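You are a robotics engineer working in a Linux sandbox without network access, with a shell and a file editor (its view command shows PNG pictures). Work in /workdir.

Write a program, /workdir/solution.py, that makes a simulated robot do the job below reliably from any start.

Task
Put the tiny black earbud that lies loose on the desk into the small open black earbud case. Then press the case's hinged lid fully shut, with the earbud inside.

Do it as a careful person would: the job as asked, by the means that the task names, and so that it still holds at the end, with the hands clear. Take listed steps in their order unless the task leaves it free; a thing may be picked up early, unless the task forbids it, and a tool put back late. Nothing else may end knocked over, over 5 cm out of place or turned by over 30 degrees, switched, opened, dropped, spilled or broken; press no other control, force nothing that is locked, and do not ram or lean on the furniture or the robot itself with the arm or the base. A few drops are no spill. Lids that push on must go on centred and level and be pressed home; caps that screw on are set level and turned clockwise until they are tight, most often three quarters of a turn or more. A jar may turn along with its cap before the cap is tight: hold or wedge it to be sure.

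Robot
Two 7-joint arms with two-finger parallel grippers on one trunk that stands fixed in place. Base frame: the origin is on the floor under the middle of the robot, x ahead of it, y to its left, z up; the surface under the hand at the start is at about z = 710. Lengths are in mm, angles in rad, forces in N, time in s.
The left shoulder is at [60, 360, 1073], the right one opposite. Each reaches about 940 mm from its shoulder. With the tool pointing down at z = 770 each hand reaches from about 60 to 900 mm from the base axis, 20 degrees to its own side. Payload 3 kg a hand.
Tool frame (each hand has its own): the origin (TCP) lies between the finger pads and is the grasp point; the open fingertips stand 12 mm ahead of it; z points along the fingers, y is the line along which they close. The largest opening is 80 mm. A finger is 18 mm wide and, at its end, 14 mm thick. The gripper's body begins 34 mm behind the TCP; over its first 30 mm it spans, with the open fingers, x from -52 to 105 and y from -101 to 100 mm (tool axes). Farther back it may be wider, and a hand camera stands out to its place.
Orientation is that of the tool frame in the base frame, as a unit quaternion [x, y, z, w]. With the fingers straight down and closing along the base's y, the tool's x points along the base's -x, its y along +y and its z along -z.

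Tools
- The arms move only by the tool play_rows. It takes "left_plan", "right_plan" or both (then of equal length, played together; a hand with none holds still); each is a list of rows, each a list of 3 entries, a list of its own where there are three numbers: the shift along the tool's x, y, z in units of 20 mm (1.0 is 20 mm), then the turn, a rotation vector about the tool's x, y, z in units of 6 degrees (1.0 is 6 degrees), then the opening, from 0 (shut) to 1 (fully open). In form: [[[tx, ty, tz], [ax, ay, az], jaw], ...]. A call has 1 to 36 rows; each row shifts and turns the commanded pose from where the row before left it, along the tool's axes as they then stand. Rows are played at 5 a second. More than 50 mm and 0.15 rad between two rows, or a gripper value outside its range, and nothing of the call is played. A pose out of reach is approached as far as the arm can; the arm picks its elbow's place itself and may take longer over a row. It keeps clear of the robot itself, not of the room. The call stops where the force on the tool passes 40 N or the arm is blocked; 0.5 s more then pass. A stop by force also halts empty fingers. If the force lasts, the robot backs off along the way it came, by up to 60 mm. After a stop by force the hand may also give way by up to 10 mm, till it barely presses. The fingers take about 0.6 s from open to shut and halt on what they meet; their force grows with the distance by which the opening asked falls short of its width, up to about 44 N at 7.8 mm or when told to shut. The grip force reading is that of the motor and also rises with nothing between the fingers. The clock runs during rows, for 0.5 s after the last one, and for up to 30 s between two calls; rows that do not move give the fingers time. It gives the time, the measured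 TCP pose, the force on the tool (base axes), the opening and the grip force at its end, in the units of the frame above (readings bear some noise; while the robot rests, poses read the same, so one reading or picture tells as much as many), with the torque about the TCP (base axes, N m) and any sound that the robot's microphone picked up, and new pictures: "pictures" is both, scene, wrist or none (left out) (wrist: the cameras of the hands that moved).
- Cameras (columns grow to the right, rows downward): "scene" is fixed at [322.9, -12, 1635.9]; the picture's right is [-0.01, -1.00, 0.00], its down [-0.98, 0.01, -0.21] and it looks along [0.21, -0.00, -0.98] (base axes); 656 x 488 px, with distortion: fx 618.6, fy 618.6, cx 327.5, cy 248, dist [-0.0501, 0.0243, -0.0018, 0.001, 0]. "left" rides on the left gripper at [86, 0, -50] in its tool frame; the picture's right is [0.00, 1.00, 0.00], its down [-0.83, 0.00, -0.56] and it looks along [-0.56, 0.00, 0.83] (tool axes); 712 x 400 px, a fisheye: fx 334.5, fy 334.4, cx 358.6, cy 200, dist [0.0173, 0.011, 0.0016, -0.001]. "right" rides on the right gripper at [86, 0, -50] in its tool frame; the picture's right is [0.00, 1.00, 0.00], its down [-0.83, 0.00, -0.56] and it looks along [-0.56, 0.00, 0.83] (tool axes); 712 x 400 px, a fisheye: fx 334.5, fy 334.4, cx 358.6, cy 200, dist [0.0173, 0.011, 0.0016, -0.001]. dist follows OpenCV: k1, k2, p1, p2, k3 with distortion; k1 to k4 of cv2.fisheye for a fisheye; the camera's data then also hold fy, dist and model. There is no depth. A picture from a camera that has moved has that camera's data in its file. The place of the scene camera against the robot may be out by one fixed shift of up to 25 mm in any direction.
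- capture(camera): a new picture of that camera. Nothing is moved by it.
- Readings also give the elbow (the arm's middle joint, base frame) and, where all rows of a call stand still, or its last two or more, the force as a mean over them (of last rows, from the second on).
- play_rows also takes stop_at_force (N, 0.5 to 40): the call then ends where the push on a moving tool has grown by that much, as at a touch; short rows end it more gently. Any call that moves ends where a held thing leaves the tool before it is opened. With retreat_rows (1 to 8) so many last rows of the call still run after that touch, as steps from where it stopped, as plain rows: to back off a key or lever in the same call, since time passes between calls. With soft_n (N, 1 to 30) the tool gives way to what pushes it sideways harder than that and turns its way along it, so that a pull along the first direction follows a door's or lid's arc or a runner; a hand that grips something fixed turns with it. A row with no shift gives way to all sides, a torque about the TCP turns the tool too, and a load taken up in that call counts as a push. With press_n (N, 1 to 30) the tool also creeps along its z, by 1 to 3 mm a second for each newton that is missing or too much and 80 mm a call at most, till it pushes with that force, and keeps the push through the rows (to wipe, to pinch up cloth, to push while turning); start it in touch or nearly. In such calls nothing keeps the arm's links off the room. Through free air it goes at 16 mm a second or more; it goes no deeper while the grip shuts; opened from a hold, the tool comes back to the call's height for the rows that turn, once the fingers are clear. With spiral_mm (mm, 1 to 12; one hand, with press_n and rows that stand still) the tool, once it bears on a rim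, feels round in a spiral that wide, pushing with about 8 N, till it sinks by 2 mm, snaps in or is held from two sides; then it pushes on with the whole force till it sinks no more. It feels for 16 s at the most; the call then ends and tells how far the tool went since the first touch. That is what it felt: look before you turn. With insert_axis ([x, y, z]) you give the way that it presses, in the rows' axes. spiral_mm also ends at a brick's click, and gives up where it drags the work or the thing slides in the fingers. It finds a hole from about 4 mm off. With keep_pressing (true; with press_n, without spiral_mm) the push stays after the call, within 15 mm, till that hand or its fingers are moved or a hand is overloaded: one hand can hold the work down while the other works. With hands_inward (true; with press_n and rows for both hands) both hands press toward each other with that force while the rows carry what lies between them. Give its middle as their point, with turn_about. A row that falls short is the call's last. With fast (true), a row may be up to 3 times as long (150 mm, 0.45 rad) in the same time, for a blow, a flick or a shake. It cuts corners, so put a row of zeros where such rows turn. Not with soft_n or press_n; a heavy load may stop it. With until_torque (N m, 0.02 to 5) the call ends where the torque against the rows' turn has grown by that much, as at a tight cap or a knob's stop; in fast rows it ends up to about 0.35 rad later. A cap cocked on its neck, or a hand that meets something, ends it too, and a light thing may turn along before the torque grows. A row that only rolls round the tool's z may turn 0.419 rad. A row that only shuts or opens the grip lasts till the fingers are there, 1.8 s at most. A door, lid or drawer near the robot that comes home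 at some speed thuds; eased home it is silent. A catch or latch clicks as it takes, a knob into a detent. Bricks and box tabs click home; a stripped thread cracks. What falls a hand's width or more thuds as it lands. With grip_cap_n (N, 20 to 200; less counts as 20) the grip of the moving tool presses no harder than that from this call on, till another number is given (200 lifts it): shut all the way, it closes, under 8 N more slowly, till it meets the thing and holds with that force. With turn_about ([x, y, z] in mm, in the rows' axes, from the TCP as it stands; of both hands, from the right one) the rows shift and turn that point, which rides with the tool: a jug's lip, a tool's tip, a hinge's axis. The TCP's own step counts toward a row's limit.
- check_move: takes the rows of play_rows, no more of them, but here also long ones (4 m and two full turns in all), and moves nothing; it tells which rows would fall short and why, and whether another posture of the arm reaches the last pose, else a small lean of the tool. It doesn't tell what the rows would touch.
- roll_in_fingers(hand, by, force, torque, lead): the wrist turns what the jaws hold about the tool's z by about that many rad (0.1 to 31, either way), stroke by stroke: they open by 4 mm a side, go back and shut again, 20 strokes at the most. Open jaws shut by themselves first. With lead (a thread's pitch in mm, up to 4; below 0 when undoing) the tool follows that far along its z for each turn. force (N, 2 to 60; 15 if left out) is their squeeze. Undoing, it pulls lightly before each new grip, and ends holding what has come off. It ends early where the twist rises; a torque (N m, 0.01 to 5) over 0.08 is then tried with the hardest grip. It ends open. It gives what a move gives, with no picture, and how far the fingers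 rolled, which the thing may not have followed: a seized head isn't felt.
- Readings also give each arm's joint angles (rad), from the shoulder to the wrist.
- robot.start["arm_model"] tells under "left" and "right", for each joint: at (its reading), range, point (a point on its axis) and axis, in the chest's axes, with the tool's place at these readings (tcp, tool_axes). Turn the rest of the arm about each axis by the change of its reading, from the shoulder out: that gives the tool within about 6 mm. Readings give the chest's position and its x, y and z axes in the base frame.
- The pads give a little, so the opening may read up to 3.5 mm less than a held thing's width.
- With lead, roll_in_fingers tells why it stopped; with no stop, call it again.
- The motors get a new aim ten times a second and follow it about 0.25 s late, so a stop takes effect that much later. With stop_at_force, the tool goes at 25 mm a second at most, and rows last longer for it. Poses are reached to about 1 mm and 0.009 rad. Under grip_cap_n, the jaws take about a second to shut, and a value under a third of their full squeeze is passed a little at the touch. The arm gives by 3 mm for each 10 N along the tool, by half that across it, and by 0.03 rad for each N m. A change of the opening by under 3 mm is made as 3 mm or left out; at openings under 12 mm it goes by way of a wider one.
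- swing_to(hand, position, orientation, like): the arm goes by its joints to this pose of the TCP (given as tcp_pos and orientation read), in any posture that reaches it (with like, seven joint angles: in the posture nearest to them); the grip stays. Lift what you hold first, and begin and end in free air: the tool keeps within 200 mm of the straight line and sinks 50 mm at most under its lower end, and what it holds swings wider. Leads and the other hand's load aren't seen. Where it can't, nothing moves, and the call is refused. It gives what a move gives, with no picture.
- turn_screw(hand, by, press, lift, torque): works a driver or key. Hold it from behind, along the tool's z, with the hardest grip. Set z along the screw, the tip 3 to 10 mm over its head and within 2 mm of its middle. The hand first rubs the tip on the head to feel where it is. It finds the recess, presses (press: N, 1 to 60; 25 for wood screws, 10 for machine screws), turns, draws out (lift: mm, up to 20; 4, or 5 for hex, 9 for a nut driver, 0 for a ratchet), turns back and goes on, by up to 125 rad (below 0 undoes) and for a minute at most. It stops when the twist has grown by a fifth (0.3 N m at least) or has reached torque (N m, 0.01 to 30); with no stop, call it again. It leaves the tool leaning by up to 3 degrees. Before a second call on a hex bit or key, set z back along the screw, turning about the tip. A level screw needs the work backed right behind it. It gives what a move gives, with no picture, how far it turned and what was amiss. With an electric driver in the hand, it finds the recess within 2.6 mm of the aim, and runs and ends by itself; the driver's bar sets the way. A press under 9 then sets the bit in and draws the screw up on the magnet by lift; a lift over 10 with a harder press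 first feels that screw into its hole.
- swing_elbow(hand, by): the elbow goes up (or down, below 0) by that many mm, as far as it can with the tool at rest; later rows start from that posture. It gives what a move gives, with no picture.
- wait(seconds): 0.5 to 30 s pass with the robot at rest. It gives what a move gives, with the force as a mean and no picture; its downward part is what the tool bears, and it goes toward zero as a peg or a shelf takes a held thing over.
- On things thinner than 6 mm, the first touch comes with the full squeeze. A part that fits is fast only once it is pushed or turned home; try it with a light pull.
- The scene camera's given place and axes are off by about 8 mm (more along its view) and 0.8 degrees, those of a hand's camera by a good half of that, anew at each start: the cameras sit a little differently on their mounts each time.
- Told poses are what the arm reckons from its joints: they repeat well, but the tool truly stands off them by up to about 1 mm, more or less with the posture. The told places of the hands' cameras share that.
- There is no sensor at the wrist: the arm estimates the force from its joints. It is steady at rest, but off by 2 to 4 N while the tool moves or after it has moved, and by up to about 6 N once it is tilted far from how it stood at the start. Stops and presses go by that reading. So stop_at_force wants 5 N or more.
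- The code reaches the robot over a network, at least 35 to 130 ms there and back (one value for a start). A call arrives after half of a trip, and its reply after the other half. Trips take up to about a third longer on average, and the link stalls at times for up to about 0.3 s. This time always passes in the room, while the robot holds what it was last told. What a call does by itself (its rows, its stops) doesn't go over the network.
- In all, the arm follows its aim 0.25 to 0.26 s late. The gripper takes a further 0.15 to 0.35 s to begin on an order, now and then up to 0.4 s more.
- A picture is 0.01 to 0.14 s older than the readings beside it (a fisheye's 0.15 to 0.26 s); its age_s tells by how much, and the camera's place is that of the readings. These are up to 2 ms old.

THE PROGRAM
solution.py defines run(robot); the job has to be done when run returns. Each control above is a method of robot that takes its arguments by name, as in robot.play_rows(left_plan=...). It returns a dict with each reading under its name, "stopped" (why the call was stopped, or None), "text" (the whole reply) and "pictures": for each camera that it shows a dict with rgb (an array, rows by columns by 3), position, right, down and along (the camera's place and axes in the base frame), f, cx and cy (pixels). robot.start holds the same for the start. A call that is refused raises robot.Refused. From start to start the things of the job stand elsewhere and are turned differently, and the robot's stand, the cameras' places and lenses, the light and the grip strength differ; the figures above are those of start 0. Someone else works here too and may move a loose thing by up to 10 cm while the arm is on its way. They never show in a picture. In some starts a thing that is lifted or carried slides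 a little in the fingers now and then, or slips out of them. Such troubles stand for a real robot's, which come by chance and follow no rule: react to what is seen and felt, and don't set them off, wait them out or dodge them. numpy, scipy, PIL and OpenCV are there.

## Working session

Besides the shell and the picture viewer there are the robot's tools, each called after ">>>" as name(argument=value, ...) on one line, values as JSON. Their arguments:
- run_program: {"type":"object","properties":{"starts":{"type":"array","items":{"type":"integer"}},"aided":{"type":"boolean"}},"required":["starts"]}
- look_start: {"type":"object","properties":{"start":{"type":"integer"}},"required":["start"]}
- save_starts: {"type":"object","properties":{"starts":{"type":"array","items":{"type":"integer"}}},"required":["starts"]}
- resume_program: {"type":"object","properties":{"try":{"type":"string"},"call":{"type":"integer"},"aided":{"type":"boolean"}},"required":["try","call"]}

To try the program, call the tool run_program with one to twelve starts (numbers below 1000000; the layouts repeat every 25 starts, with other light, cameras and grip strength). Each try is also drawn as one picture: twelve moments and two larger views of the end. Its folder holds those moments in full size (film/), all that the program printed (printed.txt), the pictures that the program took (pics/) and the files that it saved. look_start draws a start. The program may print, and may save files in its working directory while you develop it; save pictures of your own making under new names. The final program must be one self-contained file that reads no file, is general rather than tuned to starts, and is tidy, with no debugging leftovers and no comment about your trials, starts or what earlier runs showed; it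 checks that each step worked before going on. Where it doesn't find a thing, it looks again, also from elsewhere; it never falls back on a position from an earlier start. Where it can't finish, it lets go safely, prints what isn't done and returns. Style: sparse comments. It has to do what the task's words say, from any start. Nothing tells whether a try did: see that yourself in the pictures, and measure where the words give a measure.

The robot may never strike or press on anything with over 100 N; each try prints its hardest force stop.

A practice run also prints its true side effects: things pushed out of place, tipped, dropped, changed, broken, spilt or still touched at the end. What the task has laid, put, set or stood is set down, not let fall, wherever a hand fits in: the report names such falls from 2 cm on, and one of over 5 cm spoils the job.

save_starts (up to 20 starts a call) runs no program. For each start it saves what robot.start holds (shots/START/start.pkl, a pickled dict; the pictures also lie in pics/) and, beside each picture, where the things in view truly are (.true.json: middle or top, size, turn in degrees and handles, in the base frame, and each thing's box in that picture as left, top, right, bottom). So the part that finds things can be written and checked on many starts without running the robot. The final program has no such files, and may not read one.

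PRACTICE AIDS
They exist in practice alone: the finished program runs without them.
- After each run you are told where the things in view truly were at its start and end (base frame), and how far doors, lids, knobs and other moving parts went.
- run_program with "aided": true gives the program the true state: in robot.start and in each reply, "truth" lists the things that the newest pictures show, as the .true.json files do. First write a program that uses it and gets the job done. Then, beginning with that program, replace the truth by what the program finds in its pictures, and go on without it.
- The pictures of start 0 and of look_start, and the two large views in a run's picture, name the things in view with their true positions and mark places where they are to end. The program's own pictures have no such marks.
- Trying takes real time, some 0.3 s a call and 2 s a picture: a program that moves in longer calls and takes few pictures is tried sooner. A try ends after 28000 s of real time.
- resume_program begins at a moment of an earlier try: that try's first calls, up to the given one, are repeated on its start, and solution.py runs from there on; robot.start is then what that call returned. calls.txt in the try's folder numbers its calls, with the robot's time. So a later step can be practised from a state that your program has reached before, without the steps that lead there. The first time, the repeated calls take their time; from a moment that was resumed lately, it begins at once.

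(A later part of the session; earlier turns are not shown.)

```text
truly, parts that move: earbud case lid turns from 0 (shut) to 100 (open) degrees: 100 at the start, -0 to 100 on the way, -0 at the end; microphone mute button slides from 0 (shut) to 2 (open) mm: -0 at the start, -0 to -0 on the way, -0 at the end; microphone forearm turns from -40 (shut) to 60 (open) degrees: -0 at the start, -0 to -0 on the way, -0 at the end; microphone turns from -10 (shut) to 45 (open) degrees: -0 at the start, -0 to -0 on the way, -0 at the end; microphone arm turns from -50 (shut) to 15 (open) degrees: 0 at the start, 0 to 0 on the way, 0 at the end; small monitor turns from 0 (shut) to 20 (open) degrees: -0 at the start, -0 to -0 on the way, -0 at the end; function two key slides from 0 (shut) to 3 (open) mm: -0 at the start, -0 to -0 on the way, -0 at the end; two key slides from 0 (shut) to 3 (open) mm: -0 at the start, -0 to -0 on the way, -0 at the end
Done: the earbud is in the case and the lid is shut.

start 864: the program ran to its end; ended at 213 s after 79 calls; force stops 0; side effects: none; picture: runs/067_start864/film.png
truly, at the start (base frame, mm): earbud middle [202.0, -49.0, 716.0], turned -121.0 degrees; earbud case middle [415.0, -12.0, 720.0], turned -49.0 degrees; earbud case lid middle [436.0, 6.0, 747.0], turned to 100.0 degrees (shut 0.0, open 100.0); microphone forearm middle [406.0, 190.0, 884.0], turned to -0.0 degrees (shut -40.0, open 60.0); brown phone middle [557.0, -209.0, 828.0], turned 1.0 degrees; microphone mute button middle [321.0, 90.0, 893.0], slid to -0.0 (shut 0.0, open 2.0); microphone arm middle [335.0, 196.0, 813.0], turned to 0.0 degrees (shut -50.0, open 15.0); microphone middle [314.0, 74.0, 860.0], turned to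 -0.0 degrees (shut -10.0, open 45.0); small monitor middle [578.0, -468.0, 846.0], turned to -0.0 degrees (shut 0.0, open 20.0); steel tumbler middle [511.0, -44.0, 796.0], turned -90.0 degrees; lantern dial middle [722.0, 149.0, 848.0], turned to 120.0 degrees (shut 0.0, open 180.0); esc key middle [401.0, -344.0, 734.0], slid to -0.0 (shut 0.0, open 3.0); headset middle [400.0, 335.0, 801.0], turned -90.0 degrees; function one key middle [401.0, -363.0, 734.0], slid to -0.0 (shut 0.0, open 3.0); tick key middle [382.0, -344.0, 733.0], slid to -0.0 (shut 0.0, open 3.0); lantern handle middle [722.0, 149.0, 836.0], turned to 0.0 degrees (shut -80.0, open 80.0)
truly, at the end (base frame, mm): earbud case middle [409.0, -28.0, 720.0], turned -61.0 degrees; earbud case lid middle [409.0, -28.0, 736.0], turned to -0.0 degrees (shut 0.0, open 100.0); small monitor middle [578.0, -468.0, 846.0], turned to -0.0 degrees (shut 0.0, open 20.0); wide monitor middle [695.0, -474.0, 1135.0], turned to 0.0 degrees (shut -5.0, open 5.0); microphone forearm middle [406.0, 190.0, 884.0], turned to -0.0 degrees (shut -40.0, open 60.0); headset middle [400.0, 335.0, 801.0], turned -90.0 degrees; function five key middle [401.0, -439.0, 734.0], slid to -0.0 (shut 0.0, open 3.0); function six key middle [401.0, -458.0, 734.0], slid to -0.0 (shut 0.0, open 3.0); function four key middle [401.0, -420.0, 734.0], slid to -0.0 (shut 0.0, open 3.0); five key middle [382.0, -439.0, 733.0], slid to -0.0 (shut 0.0, open 3.0); six key middle [382.0, -458.0, 733.0], slid to -0.0 (shut 0.0, open 3.0); four key middle [382.0, -420.0, 733.0], slid to -0.0 (shut 0.0, open 3.0); function seven key middle [401.0, -477.0, 734.0], slid to -0.0 (shut 0.0, open 3.0); function three key middle [401.0, -401.0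, 734.0], slid to -0.0 (shut 0.0, open 3.0); seven key middle [382.0, -477.0, 733.0], slid to -0.0 (shut 0.0, open 3.0); t key middle [363.0, -448.0, 732.0], slid to -0.0 (shut 0.0, open 3.0)
truly, parts that move: earbud case lid turns from 0 (shut) to 100 (open) degrees: 100 at the start, -0 to 100 on the way, -0 at the end; microphone forearm turns from -40 (shut) to 60 (open) degrees: -0 at the start, -0 to -0 on the way, -0 at the end; microphone mute button slides from 0 (shut) to 2 (open) mm: -0 at the start, -0 to -0 on the way, -0 at the end; microphone arm turns from -50 (shut) to 15 (open) degrees: 0 at the start, 0 to 0 on the way, 0 at the end; microphone turns from -10 (shut) to 45 (open) degrees: -0 at the start, -0 to -0 on the way, -0 at the end; small monitor turns from 0 (shut) to 20 (open) degrees: -0 at the start, -0 to -0 on the way, -0 at the end; lantern dial turns from 0 (shut) to 180 (open) degrees: 120 at the start, 120 to 120 on the way, 120 at the end; esc key slides from 0 (shut) to 3 (open) mm: -0 at the start, -0 to -0 on the way, -0 at the end
Done: the earbud is in the case and the lid is shut.

start 868: the program ran to its end; ended at 237 s after 77 calls; force stops 0; side effects: none; picture: runs/067_start868/film.png
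truly, at the start (base frame, mm): earbud middle [646.0, 55.0, 716.0], turned -61.0 degrees; earbud case middle [485.0, 155.0, 720.0], turned 156.0 degrees; earbud case lid middle [474.0, 130.0, 747.0], turned to 100.0 degrees (shut 0.0, open 100.0); microphone forearm middle [656.0, 290.0, 884.0], turned to -0.0 degrees (shut -40.0, open 60.0); microphone arm middle [585.0, 296.0, 813.0], turned to 0.0 degrees (shut -50.0, open 15.0); microphone mute button middle [571.0, 191.0, 893.0], slid to -0.0 (shut 0.0, open 2.0); microphone middle [564.0, 174.0, 860.0], turned to -0.0 degrees (shut -10.0, open 45.0); headset middle [650.0, 435.0, 801.0], turned -90.0 degrees; brown phone middle [807.0, -109.0, 828.0], turned 1.0 degrees; tick key middle [632.0, -243.0, 733.0], slid to -0.0 (shut 0.0, open 3.0); tab key middle [613.0, -248.0, 732.0], slid to -0.0 (shut 0.0, open 3.0); caps key middle [594.0, -251.0, 731.0], slid to -0.0 (shut 0.0, open 3.0); left ctrl key middle [556.0, -246.0, 729.0], slid to -0.0 (shut 0.0, open 3.0); esc key middle [651.0, -243.0, 734.0], slid to -0.0 (shut 0.0, open 3.0); left shift key middle [575.0, -255.0, 730.0], slid to -0.0 (shut 0.0, open 3.0); one key middle [632.0, -262.0, 733.0], slid to -0.0 (shut 0.0, open 3.0)
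truly, at the end (base frame, mm): earbud case middle [492.0, 130.0, 720.0], turned 165.0 degrees; earbud case lid middle [492.0, 130.0, 736.0], turned to -0.0 degrees (shut 0.0, open 100.0); microphone arm middle [585.0, 296.0, 813.0], turned to 0.0 degrees (shut -50.0, open 15.0); microphone mute button middle [571.0, 191.0, 893.0], slid to -0.0 (shut 0.0, open 2.0); microphone forearm middle [656.0, 290.0, 884.0], turned to -0.0 degrees (shut -40.0, open 60.0); aluminium wrist rest middle [493.0, -390.0, 722.0], turned -90.0 degrees; microphone middle [564.0, 174.0, 860.0], turned to -0.0 degrees (shut -10.0, open 45.0); right alt key middle [556.0, -433.0, 729.0], slid to -0.0 (shut 0.0, open 3.0); fn key middle [556.0, -452.0, 729.0], slid to -0.0 (shut 0.0, open 3.0); right ctrl key middle [556.0, -471.0, 729.0], slid to -0.0 (shut 0.0, open 3.0); left key middle [556.0, -490.0, 729.0], slid to -0.0 (shut 0.0, open 3.0); down key middle [556.0, -509.0, 729.0], slid to -0.0 (shut 0.0, open 3.0); space key middle [556.0, -365.0, 729.0], slid to -0.0 (shut 0.0, open 3.0); dot key middle [575.0, -438.0, 730.0], slid to -0.0 (shut 0.0, open 3.0); slash key middle [575.0, -457.0, 730.0], slid to -0.0 (shut 0.0, open 3.0); comma key middle [575.0, -419.0, 730.0], slid to -0.0 (shut 0.0, open 3.0)
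truly, parts that move: earbud case lid turns from 0 (shut) to 100 (open) degrees: 100 at the start, -0 to 100 on the way, -0 at the end; microphone forearm turns from -40 (shut) to 60 (open) degrees: -0 at the start, -0 to -0 on the way, -0 at the end; microphone arm turns from -50 (shut) to 15 (open) degrees: 0 at the start, 0 to 0 on the way, 0 at the end; microphone mute button slides from 0 (shut) to 2 (open) mm: -0 at the start, -0 to -0 on the way, -0 at the end; microphone turns from -10 (shut) to 45 (open) degrees: -0 at the start, -0 to -0 on the way, -0 at the end; tick key slides from 0 (shut) to 3 (open) mm: -0 at the start, -0 to -0 on the way, -0 at the end; tab key slides from 0 (shut) to 3 (open) mm: -0 at the start, -0 to -0 on the way, -0 at the end; caps key slides from 0 (shut) to 3 (open) mm: -0 at the start, -0 to -0 on the way, -0 at the end
Done: the earbud is in the case and the lid is shut.

start 873: the program ran to its end; ended at 152 s after 56 calls; force stops 0; side effects: none; picture: runs/067_start873/film.png
truly, at the start (base frame, mm): earbud middle [582.0, 105.0, 716.0], turned -162.0 degrees; earbud case middle [503.0, 17.0, 720.0], turned -82.0 degrees; earbud case lid middle [530.0, 21.0, 747.0], turned to 100.0 degrees (shut 0.0, open 100.0); microphone mute button middle [571.0, 140.0, 893.0], slid to -0.0 (shut 0.0, open 2.0); microphone middle [564.0, 124.0, 860.0], turned to -0.0 degrees (shut -10.0, open 45.0); microphone forearm middle [656.0, 240.0, 884.0], turned to -0.0 degrees (shut -40.0, open 60.0); microphone arm middle [585.0, 246.0, 813.0], turned to 0.0 degrees (shut -50.0, open 15.0); headset middle [650.0, 385.0, 801.0], turned -90.0 degrees; left ctrl key middle [556.0, -296.0, 729.0], slid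 to -0.0 (shut 0.0, open 3.0); left shift key middle [575.0, -305.0, 730.0], slid to -0.0 (shut 0.0, open 3.0); sys key middle [556.0, -320.0, 729.0], slid to -0.0 (shut 0.0, open 3.0); caps key middle [594.0, -301.0, 731.0], slid to -0.0 (shut 0.0, open 3.0); tab key middle [613.0, -298.0, 732.0], slid to -0.0 (shut 0.0, open 3.0); left alt key middle [556.0, -343.0, 729.0], slid to -0.0 (shut 0.0, open 3.0); z key middle [575.0, -336.0, 730.0], slid to -0.0 (shut 0.0, open 3.0); a key middle [594.0, -327.0, 731.0], slid to -0.0 (shut 0.0, open 3.0)
truly, at the end (base frame, mm): earbud middle [520.0, 19.0, 720.0], turned 14.0 degrees; earbud case middle [515.0, 18.0, 720.0], turned -73.0 degrees; earbud case lid middle [515.0, 18.0, 736.0], turned to -0.0 degrees (shut 0.0, open 100.0); aluminium wrist rest middle [493.0, -440.0, 722.0], turned -90.0 degrees; microphone arm middle [585.0, 246.0, 813.0], turned to 0.0 degrees (shut -50.0, open 15.0); microphone forearm middle [656.0, 240.0, 884.0], turned to -0.0 degrees (shut -40.0, open 60.0); space key middle [556.0, -415.0, 729.0], slid to -0.0 (shut 0.0, open 3.0); right alt key middle [556.0, -484.0, 729.0], slid to -0.0 (shut 0.0, open 3.0); fn key middle [556.0, -503.0, 729.0], slid to -0.0 (shut 0.0, open 3.0); n key middle [575.0, -431.0, 730.0], slid to -0.0 (shut 0.0, open 3.0); m key middle [575.0, -450.0, 730.0], slid to -0.0 (shut 0.0, open 3.0); microphone mute button middle [571.0, 140.0, 893.0], slid to -0.0 (shut 0.0, open 2.0); b key middle [575.0, -412.0, 730.0], slid to -0.0 (shut 0.0, open 3.0); right ctrl key middle [556.0, -522.0, 729.0], slid to -0.0 (shut 0.0, open 3.0); comma key middle [575.0, -469.0, 730.0], slid to -0.0 (shut 0.0, open 3.0); v key middle [575.0, -393.0, 730.0], slid to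 -0.0 (shut 0.0, open 3.0)
truly, parts that move: earbud case lid turns from 0 (shut) to 100 (open) degrees: 100 at the start, -0 to 100 on the way, -0 at the end; microphone mute button slides from 0 (shut) to 2 (open) mm: -0 at the start, -0 to -0 on the way, -0 at the end; microphone turns from -10 (shut) to 45 (open) degrees: -0 at the start, -0 to -0 on the way, -0 at the end; microphone forearm turns from -40 (shut) to 60 (open) degrees: -0 at the start, -0 to -0 on the way, -0 at the end; microphone arm turns from -50 (shut) to 15 (open) degrees: 0 at the start, 0 to 0 on the way, 0 at the end; left ctrl key slides from 0 (shut) to 3 (open) mm: -0 at the start, -0 to -0 on the way, -0 at the end; left shift key slides from 0 (shut) to 3 (open) mm: -0 at the start, -0 to -0 on the way, -0 at the end; sys key slides from 0 (shut) to 3 (open) mm: -0 at the start, -0 to -0 on the way, -0 at the end
Done: the earbud is in the case and the lid is shut.

start 891: the program ran to its end; ended at 184 s after 53 calls; force stops 0; side effects: none; picture: runs/067_start891/film.png
truly, at the start (base frame, mm): earbud middle [690.0, -16.0, 716.0], turned 174.0 degrees; earbud case middle [628.0, 112.0, 720.0], turned -113.0 degrees; earbud case lid middle [653.0, 101.0, 747.0], turned to 100.0 degrees (shut 0.0, open 100.0); microphone arm middle [685.0, 246.0, 813.0], turned to 0.0 degrees (shut -50.0, open 15.0); microphone mute button middle [671.0, 140.0, 893.0], slid to -0.0 (shut 0.0, open 2.0); microphone middle [664.0, 124.0, 860.0], turned to -0.0 degrees (shut -10.0, open 45.0); microphone forearm middle [756.0, 240.0, 884.0], turned to -0.0 degrees (shut -40.0, open 60.0); left ctrl key middle [656.0, -296.0, 729.0], slid to -0.0 (shut 0.0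, open 3.0); headset middle [750.0, 385.0, 801.0], turned -90.0 degrees; left shift key middle [675.0, -306.0, 730.0], slid to -0.0 (shut 0.0, open 3.0); sys key middle [656.0, -320.0, 729.0], slid to -0.0 (shut 0.0, open 3.0); caps key middle [694.0, -301.0, 731.0], slid to -0.0 (shut 0.0, open 3.0); tab key middle [713.0, -298.0, 732.0], slid to -0.0 (shut 0.0, open 3.0); left alt key middle [656.0, -344.0, 729.0], slid to -0.0 (shut 0.0, open 3.0); tick key middle [732.0, -294.0, 733.0], slid to -0.0 (shut 0.0, open 3.0); z key middle [675.0, -336.0, 730.0], slid to -0.0 (shut 0.0, open 3.0)
truly, at the end (base frame, mm): earbud middle [690.0, -16.0, 716.0], turned 174.0 degrees; earbud case middle [658.0, 199.0, 720.0], turned -138.0 degrees; earbud case lid middle [676.0, 179.0, 747.0], turned to 100.0 degrees (shut 0.0, open 100.0); aluminium wrist rest middle [593.0, -440.0, 722.0], turned -90.0 degrees; space key middle [656.0, -415.0, 729.0], slid to -0.0 (shut 0.0, open 3.0); right alt key middle [656.0, -484.0, 729.0], slid to -0.0 (shut 0.0, open 3.0); microphone arm middle [685.0, 246.0, 813.0], turned to 0.0 degrees (shut -50.0, open 15.0); fn key middle [656.0, -503.0, 729.0], slid to -0.0 (shut 0.0, open 3.0); right ctrl key middle [656.0, -522.0, 729.0], slid to -0.0 (shut 0.0, open 3.0)
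truly, parts that move: earbud case lid turns from 0 (shut) to 100 (open) degrees: 100 at the start, 100 to 100 on the way, 100 at the end; microphone arm turns from -50 (shut) to 15 (open) degrees: 0 at the start, 0 to 0 on the way, 0 at the end; microphone mute button slides from 0 (shut) to 2 (open) mm: -0 at the start, -0 to -0 on the way, -0 at the end; microphone turns from -10 (shut) to 45 (open) degrees: -0 at the start, -0 to -0 on the way, -0 at the end; microphone forearm turns from -40 (shut) to 60 (open) degrees: -0 at the start, -0 to -0 on the way, -0 at the end; left ctrl key slides from 0 (shut) to 3 (open) mm: -0 at the start, -0 to -0 on the way, -0 at the end; left shift key slides from 0 (shut) to 3 (open) mm: -0 at the start, -0 to -0 on the way, -0 at the end; sys key slides from 0 (shut) to 3 (open) mm: -0 at the start, -0 to -0 on the way, -0 at the end
Trying again: the case is not seen where it was.
Trying again: no safe way to grip the earbud.
Trying again: no safe way to grip the earbud.
Trying again: no safe way to grip the earbud.
Trying again: no safe way to grip the earbud.
Trying again: no safe way to grip the earbud.
Trying again: no safe way to grip the earbud.
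Not done: the earbud is not in the case; the lid is not shut; the case is out of its place.

start 900: the program ran to its end; ended at 137 s after 55 calls; force stops 0; side effects: none; picture: runs/067_start900/film.png
truly, at the start (base frame, mm): earbud middle [641.0, -9.0, 716.0], turned -13.0 degrees; earbud case middle [559.0, -15.0, 720.0], turned 133.0 degrees; earbud case lid middle [539.0, -34.0, 747.0], turned to 100.0 degrees (shut 0.0, open 100.0); microphone forearm middle [656.0, 240.0, 884.0], turned to -0.0 degrees (shut -40.0, open 60.0); microphone mute button middle [571.0, 140.0, 893.0], slid to -0.0 (shut 0.0, open 2.0); microphone arm middle [585.0, 246.0, 813.0], turned to 0.0 degrees (shut -50.0, open 15.0); microphone middle [564.0, 124.0, 860.0], turned to -0.0 degrees (shut -10.0, open 45.0); caps key middle [594.0, -301.0, 731.0], slid to -0.0 (shut 0.0, open 3.0); tab key middle [613.0, -298.0, 732.0], slid to -0.0 (shut 0.0, open 3.0); left shift key middle [575.0, -305.0, 730.0], slid to -0.0 (shut 0.0, open 3.0); tick key middle [632.0, -294.0, 733.0], slid to -0.0 (shut 0.0, open 3.0); q key middle [613.0, -322.0, 732.0], slid to -0.0 (shut 0.0, open 3.0); left ctrl key middle [556.0, -296.0, 729.0], slid to -0.0 (shut 0.0, open 3.0); a key middle [594.0, -327.0, 731.0], slid to -0.0 (shut 0.0, open 3.0); one key middle [632.0, -313.0, 733.0], slid to -0.0 (shut 0.0, open 3.0); esc key middle [651.0, -294.0, 734.0], slid to -0.0 (shut 0.0, open 3.0)
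truly, at the end (base frame, mm): earbud middle [544.0, -28.0, 720.0], turned -58.0 degrees; earbud case middle [550.0, -24.0, 720.0], turned 122.0 degrees; earbud case lid middle [550.0, -24.0, 736.0], turned to -0.0 degrees (shut 0.0, open 100.0); aluminium wrist rest middle [493.0, -440.0, 722.0], turned -90.0 degrees; microphone arm middle [585.0, 246.0, 813.0], turned to 0.0 degrees (shut -50.0, open 15.0); microphone forearm middle [656.0, 240.0, 884.0], turned to -0.0 degrees (shut -40.0, open 60.0); space key middle [556.0, -415.0, 729.0], slid to -0.0 (shut 0.0, open 3.0); right alt key middle [556.0, -484.0, 729.0], slid to -0.0 (shut 0.0, open 3.0); fn key middle [556.0, -503.0, 729.0], slid to -0.0 (shut 0.0, open 3.0); n key middle [575.0, -431.0, 730.0], slid to -0.0 (shut 0.0, open 3.0); m key middle [575.0, -450.0, 730.0], slid to -0.0 (shut 0.0, open 3.0); microphone mute button middle [571.0, 140.0, 893.0], slid to -0.0 (shut 0.0, open 2.0); right ctrl key middle [556.0, -522.0, 729.0], slid to -0.0 (shut 0.0, open 3.0); b key middle [575.0, -412.0, 730.0], slid to -0.0 (shut 0.0, open 3.0); comma key middle [575.0, -469.0, 730.0], slid to -0.0 (shut 0.0, open 3.0); v key middle [575.0, -393.0, 730.0], slid to -0.0 (shut 0.0, open 3.0)
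truly, parts that move: earbud case lid turns from 0 (shut) to 100 (open) degrees: 100 at the start, -0 to 100 on the way, -0 at the end; microphone forearm turns from -40 (shut) to 60 (open) degrees: -0 at the start, -0 to -0 on the way, -0 at the end; microphone mute button slides from 0 (shut) to 2 (open) mm: -0 at the start, -0 to -0 on the way, -0 at the end; microphone arm turns from -50 (shut) to 15 (open) degrees: 0 at the start, 0 to 0 on the way, 0 at the end; microphone turns from -10 (shut) to 45 (open) degrees: -0 at the start, -0 to -0 on the way, -0 at the end; caps key slides from 0 (shut) to 3 (open) mm: -0 at the start, -0 to -0 on the way, -0 at the end; tab key slides from 0 (shut) to 3 (open) mm: -0 at the start, -0 to -0 on the way, -0 at the end; left shift key slides from 0 (shut) to 3 (open) mm: -0 at the start, -0 to -0 on the way, -0 at the end
Done: the earbud is in the case and the lid is shut.
```

View /workdir/runs/067_start891/film.png

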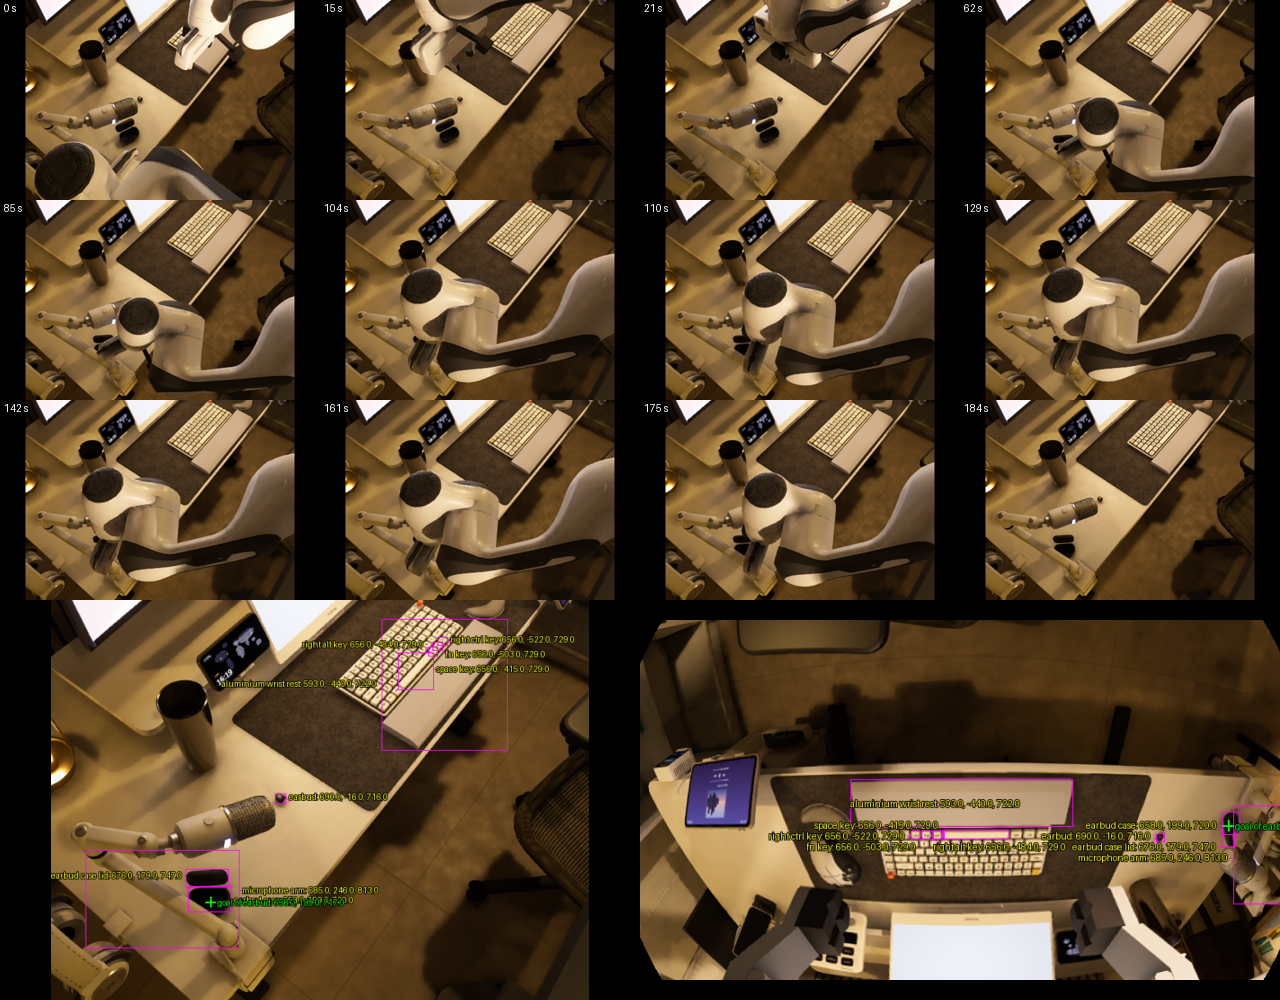

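```bash
cd /workdir; cut -c1-170 runs/067_start891/calls.txt | head -60; ls runs/067_start891/pics | wc -l; ls dev; nproc
```

```text
1 3.0 s play_rows
2 5.1 s play_rows
3 8.1 s play_rows
4 9.2 s wait
5 9.2 s capture
6 15.1 s play_rows
7 16.1 s wait
8 16.2 s capture
9 19.9 s play_rows
10 20.9 s wait
11 21.0 s capture
12 54.9 s play_rows
13 56.1 s wait
14 56.1 s capture
15 57.3 s wait
16 58.5 s play_rows
17 61.6 s play_rows
18 62.6 s wait
19 62.7 s capture
20 85.3 s wait
21 86.2 s play_rows
22 89.1 s play_rows
23 91.5 s play_rows
24 92.6 s wait
25 92.6 s capture
26 104.2 s wait
27 105.2 s play_rows
28 107.7 s play_rows
29 109.7 s play_rows
30 110.8 s wait
31 110.8 s capture
32 122.2 s wait
33 123.1 s play_rows
34 126.0 s play_rows
35 128.8 s play_rows
36 129.9 s wait
37 129.9 s capture
38 142.1 s wait
39 143.0 s play_rows
40 146.0 s play_rows
41 148.6 s play_rows
42 149.6 s wait
43 149.7 s capture
44 160.7 s wait
45 161.6 s play_rows
46 164.4 s play_rows
47 166.7 s play_rows
48 167.8 s wait
49 167.8 s capture
50 174.7 s wait
51 175.7 s play_rows
52 178.2 s play_rows
53 184.2 s play_rows
26
aided.py
build.sh
c1.py
c10.py
c11.py
c12.py
c13.py
c14.py
c15.py
c16.py
c2.py
c3.py
c4.py
c5.py
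c6.py
c7.py
c8.py
c9.py
calib.pkl
cam.py
d.sh
d1.pkl
d_plan_via.bak
e1.py
e2.py
e3.py
fake.py
feas.py
feas2.py
feas3.py
fit0.py
g1.py
g2.py
g3.py
geo.py
glint.pkl
h1.py
h2.py
hullfit.py
inject.py
inside.py
kin0.py
lib0.py
log1.pkl
log2.pkl
log3.pkl
m1.py
m2.py
mc.py
mc_2017.out
mc_2018.out
mc_2019.out
mc_2020.out
mc_2021.out
mc_2022.out
mc_2023.out
mc_2024.out
mc_2025.out
mc_2026.out
mc_2027.out
mc_2028.out
mc_2029.out
mc_2030.out
mc_2031.out
mc_2032.out
mc_2033.out
mc_2034.out
mc_2035.out
mc_2036.out
mc_2037.out
mc_2038.out
mc_2039.out
mc_2040.out
mc_2041.out
mc_2042.out
mc_2043.out
mc_2044.out
mc_2045.out
mc_2046.out
mc_2047.out
mc_2048.out
mc_2049.out
mc_2050.out
mc_2051.out
mc_2052.out
mc_2053.out
mc_2054.out
mc_2055.out
mc_2056.out
mc_2057.out
mc_2058.out
mc_2059.out
mc_2060.out
mc_a.txt
mc_b.txt
mcp.sh
mf.py
mk.sh
mont.py
mounts.pkl
mr.py
probe_hull.py
probe_link.py
probe_tum.py
rec.py
rep.py
s1.py
s2.py
s3.py
sg.py
sheet.py
sim.py
sim_old.py
sub.py
t1.py
t10.py
t11.py
t12.py
t2.py
t3.py
t4.py
t5.py
t6.py
t7.py
t8.py
t9.py
tidy.py
tr.py
tr2.sh
tum.py
v1.py
v10.py
v2.py
v3.py
v4.py
v5.py
v6.py
v7.py
v8.py
v9.py
vl.py
w1.py
w2.py
w3.py
w4.py
w5.py
x20.py
x216.py
x7.py
x7b.py
x_carry.py
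x_drop.py
x_drop2.py
x_drop3.py
x_lid.py
x_lid2.py
x_lid3.py
x_lid4.py
xi.py
xn.py
xold.py
xp.py
xq.py
xq2.py
xu.py
xv.py
y1.py
y10.py
y11.py
y12.py
y2.py
y3.py
y4.py
y5.py
y6.py
y7.py
y8.py
y9.py
z1.py
z10.py
z11.py
z12.py
z13.py
z2.py
z3.py
z4.py
z5.py
z6.py
z7.py
z8.py
z9.py
2
```

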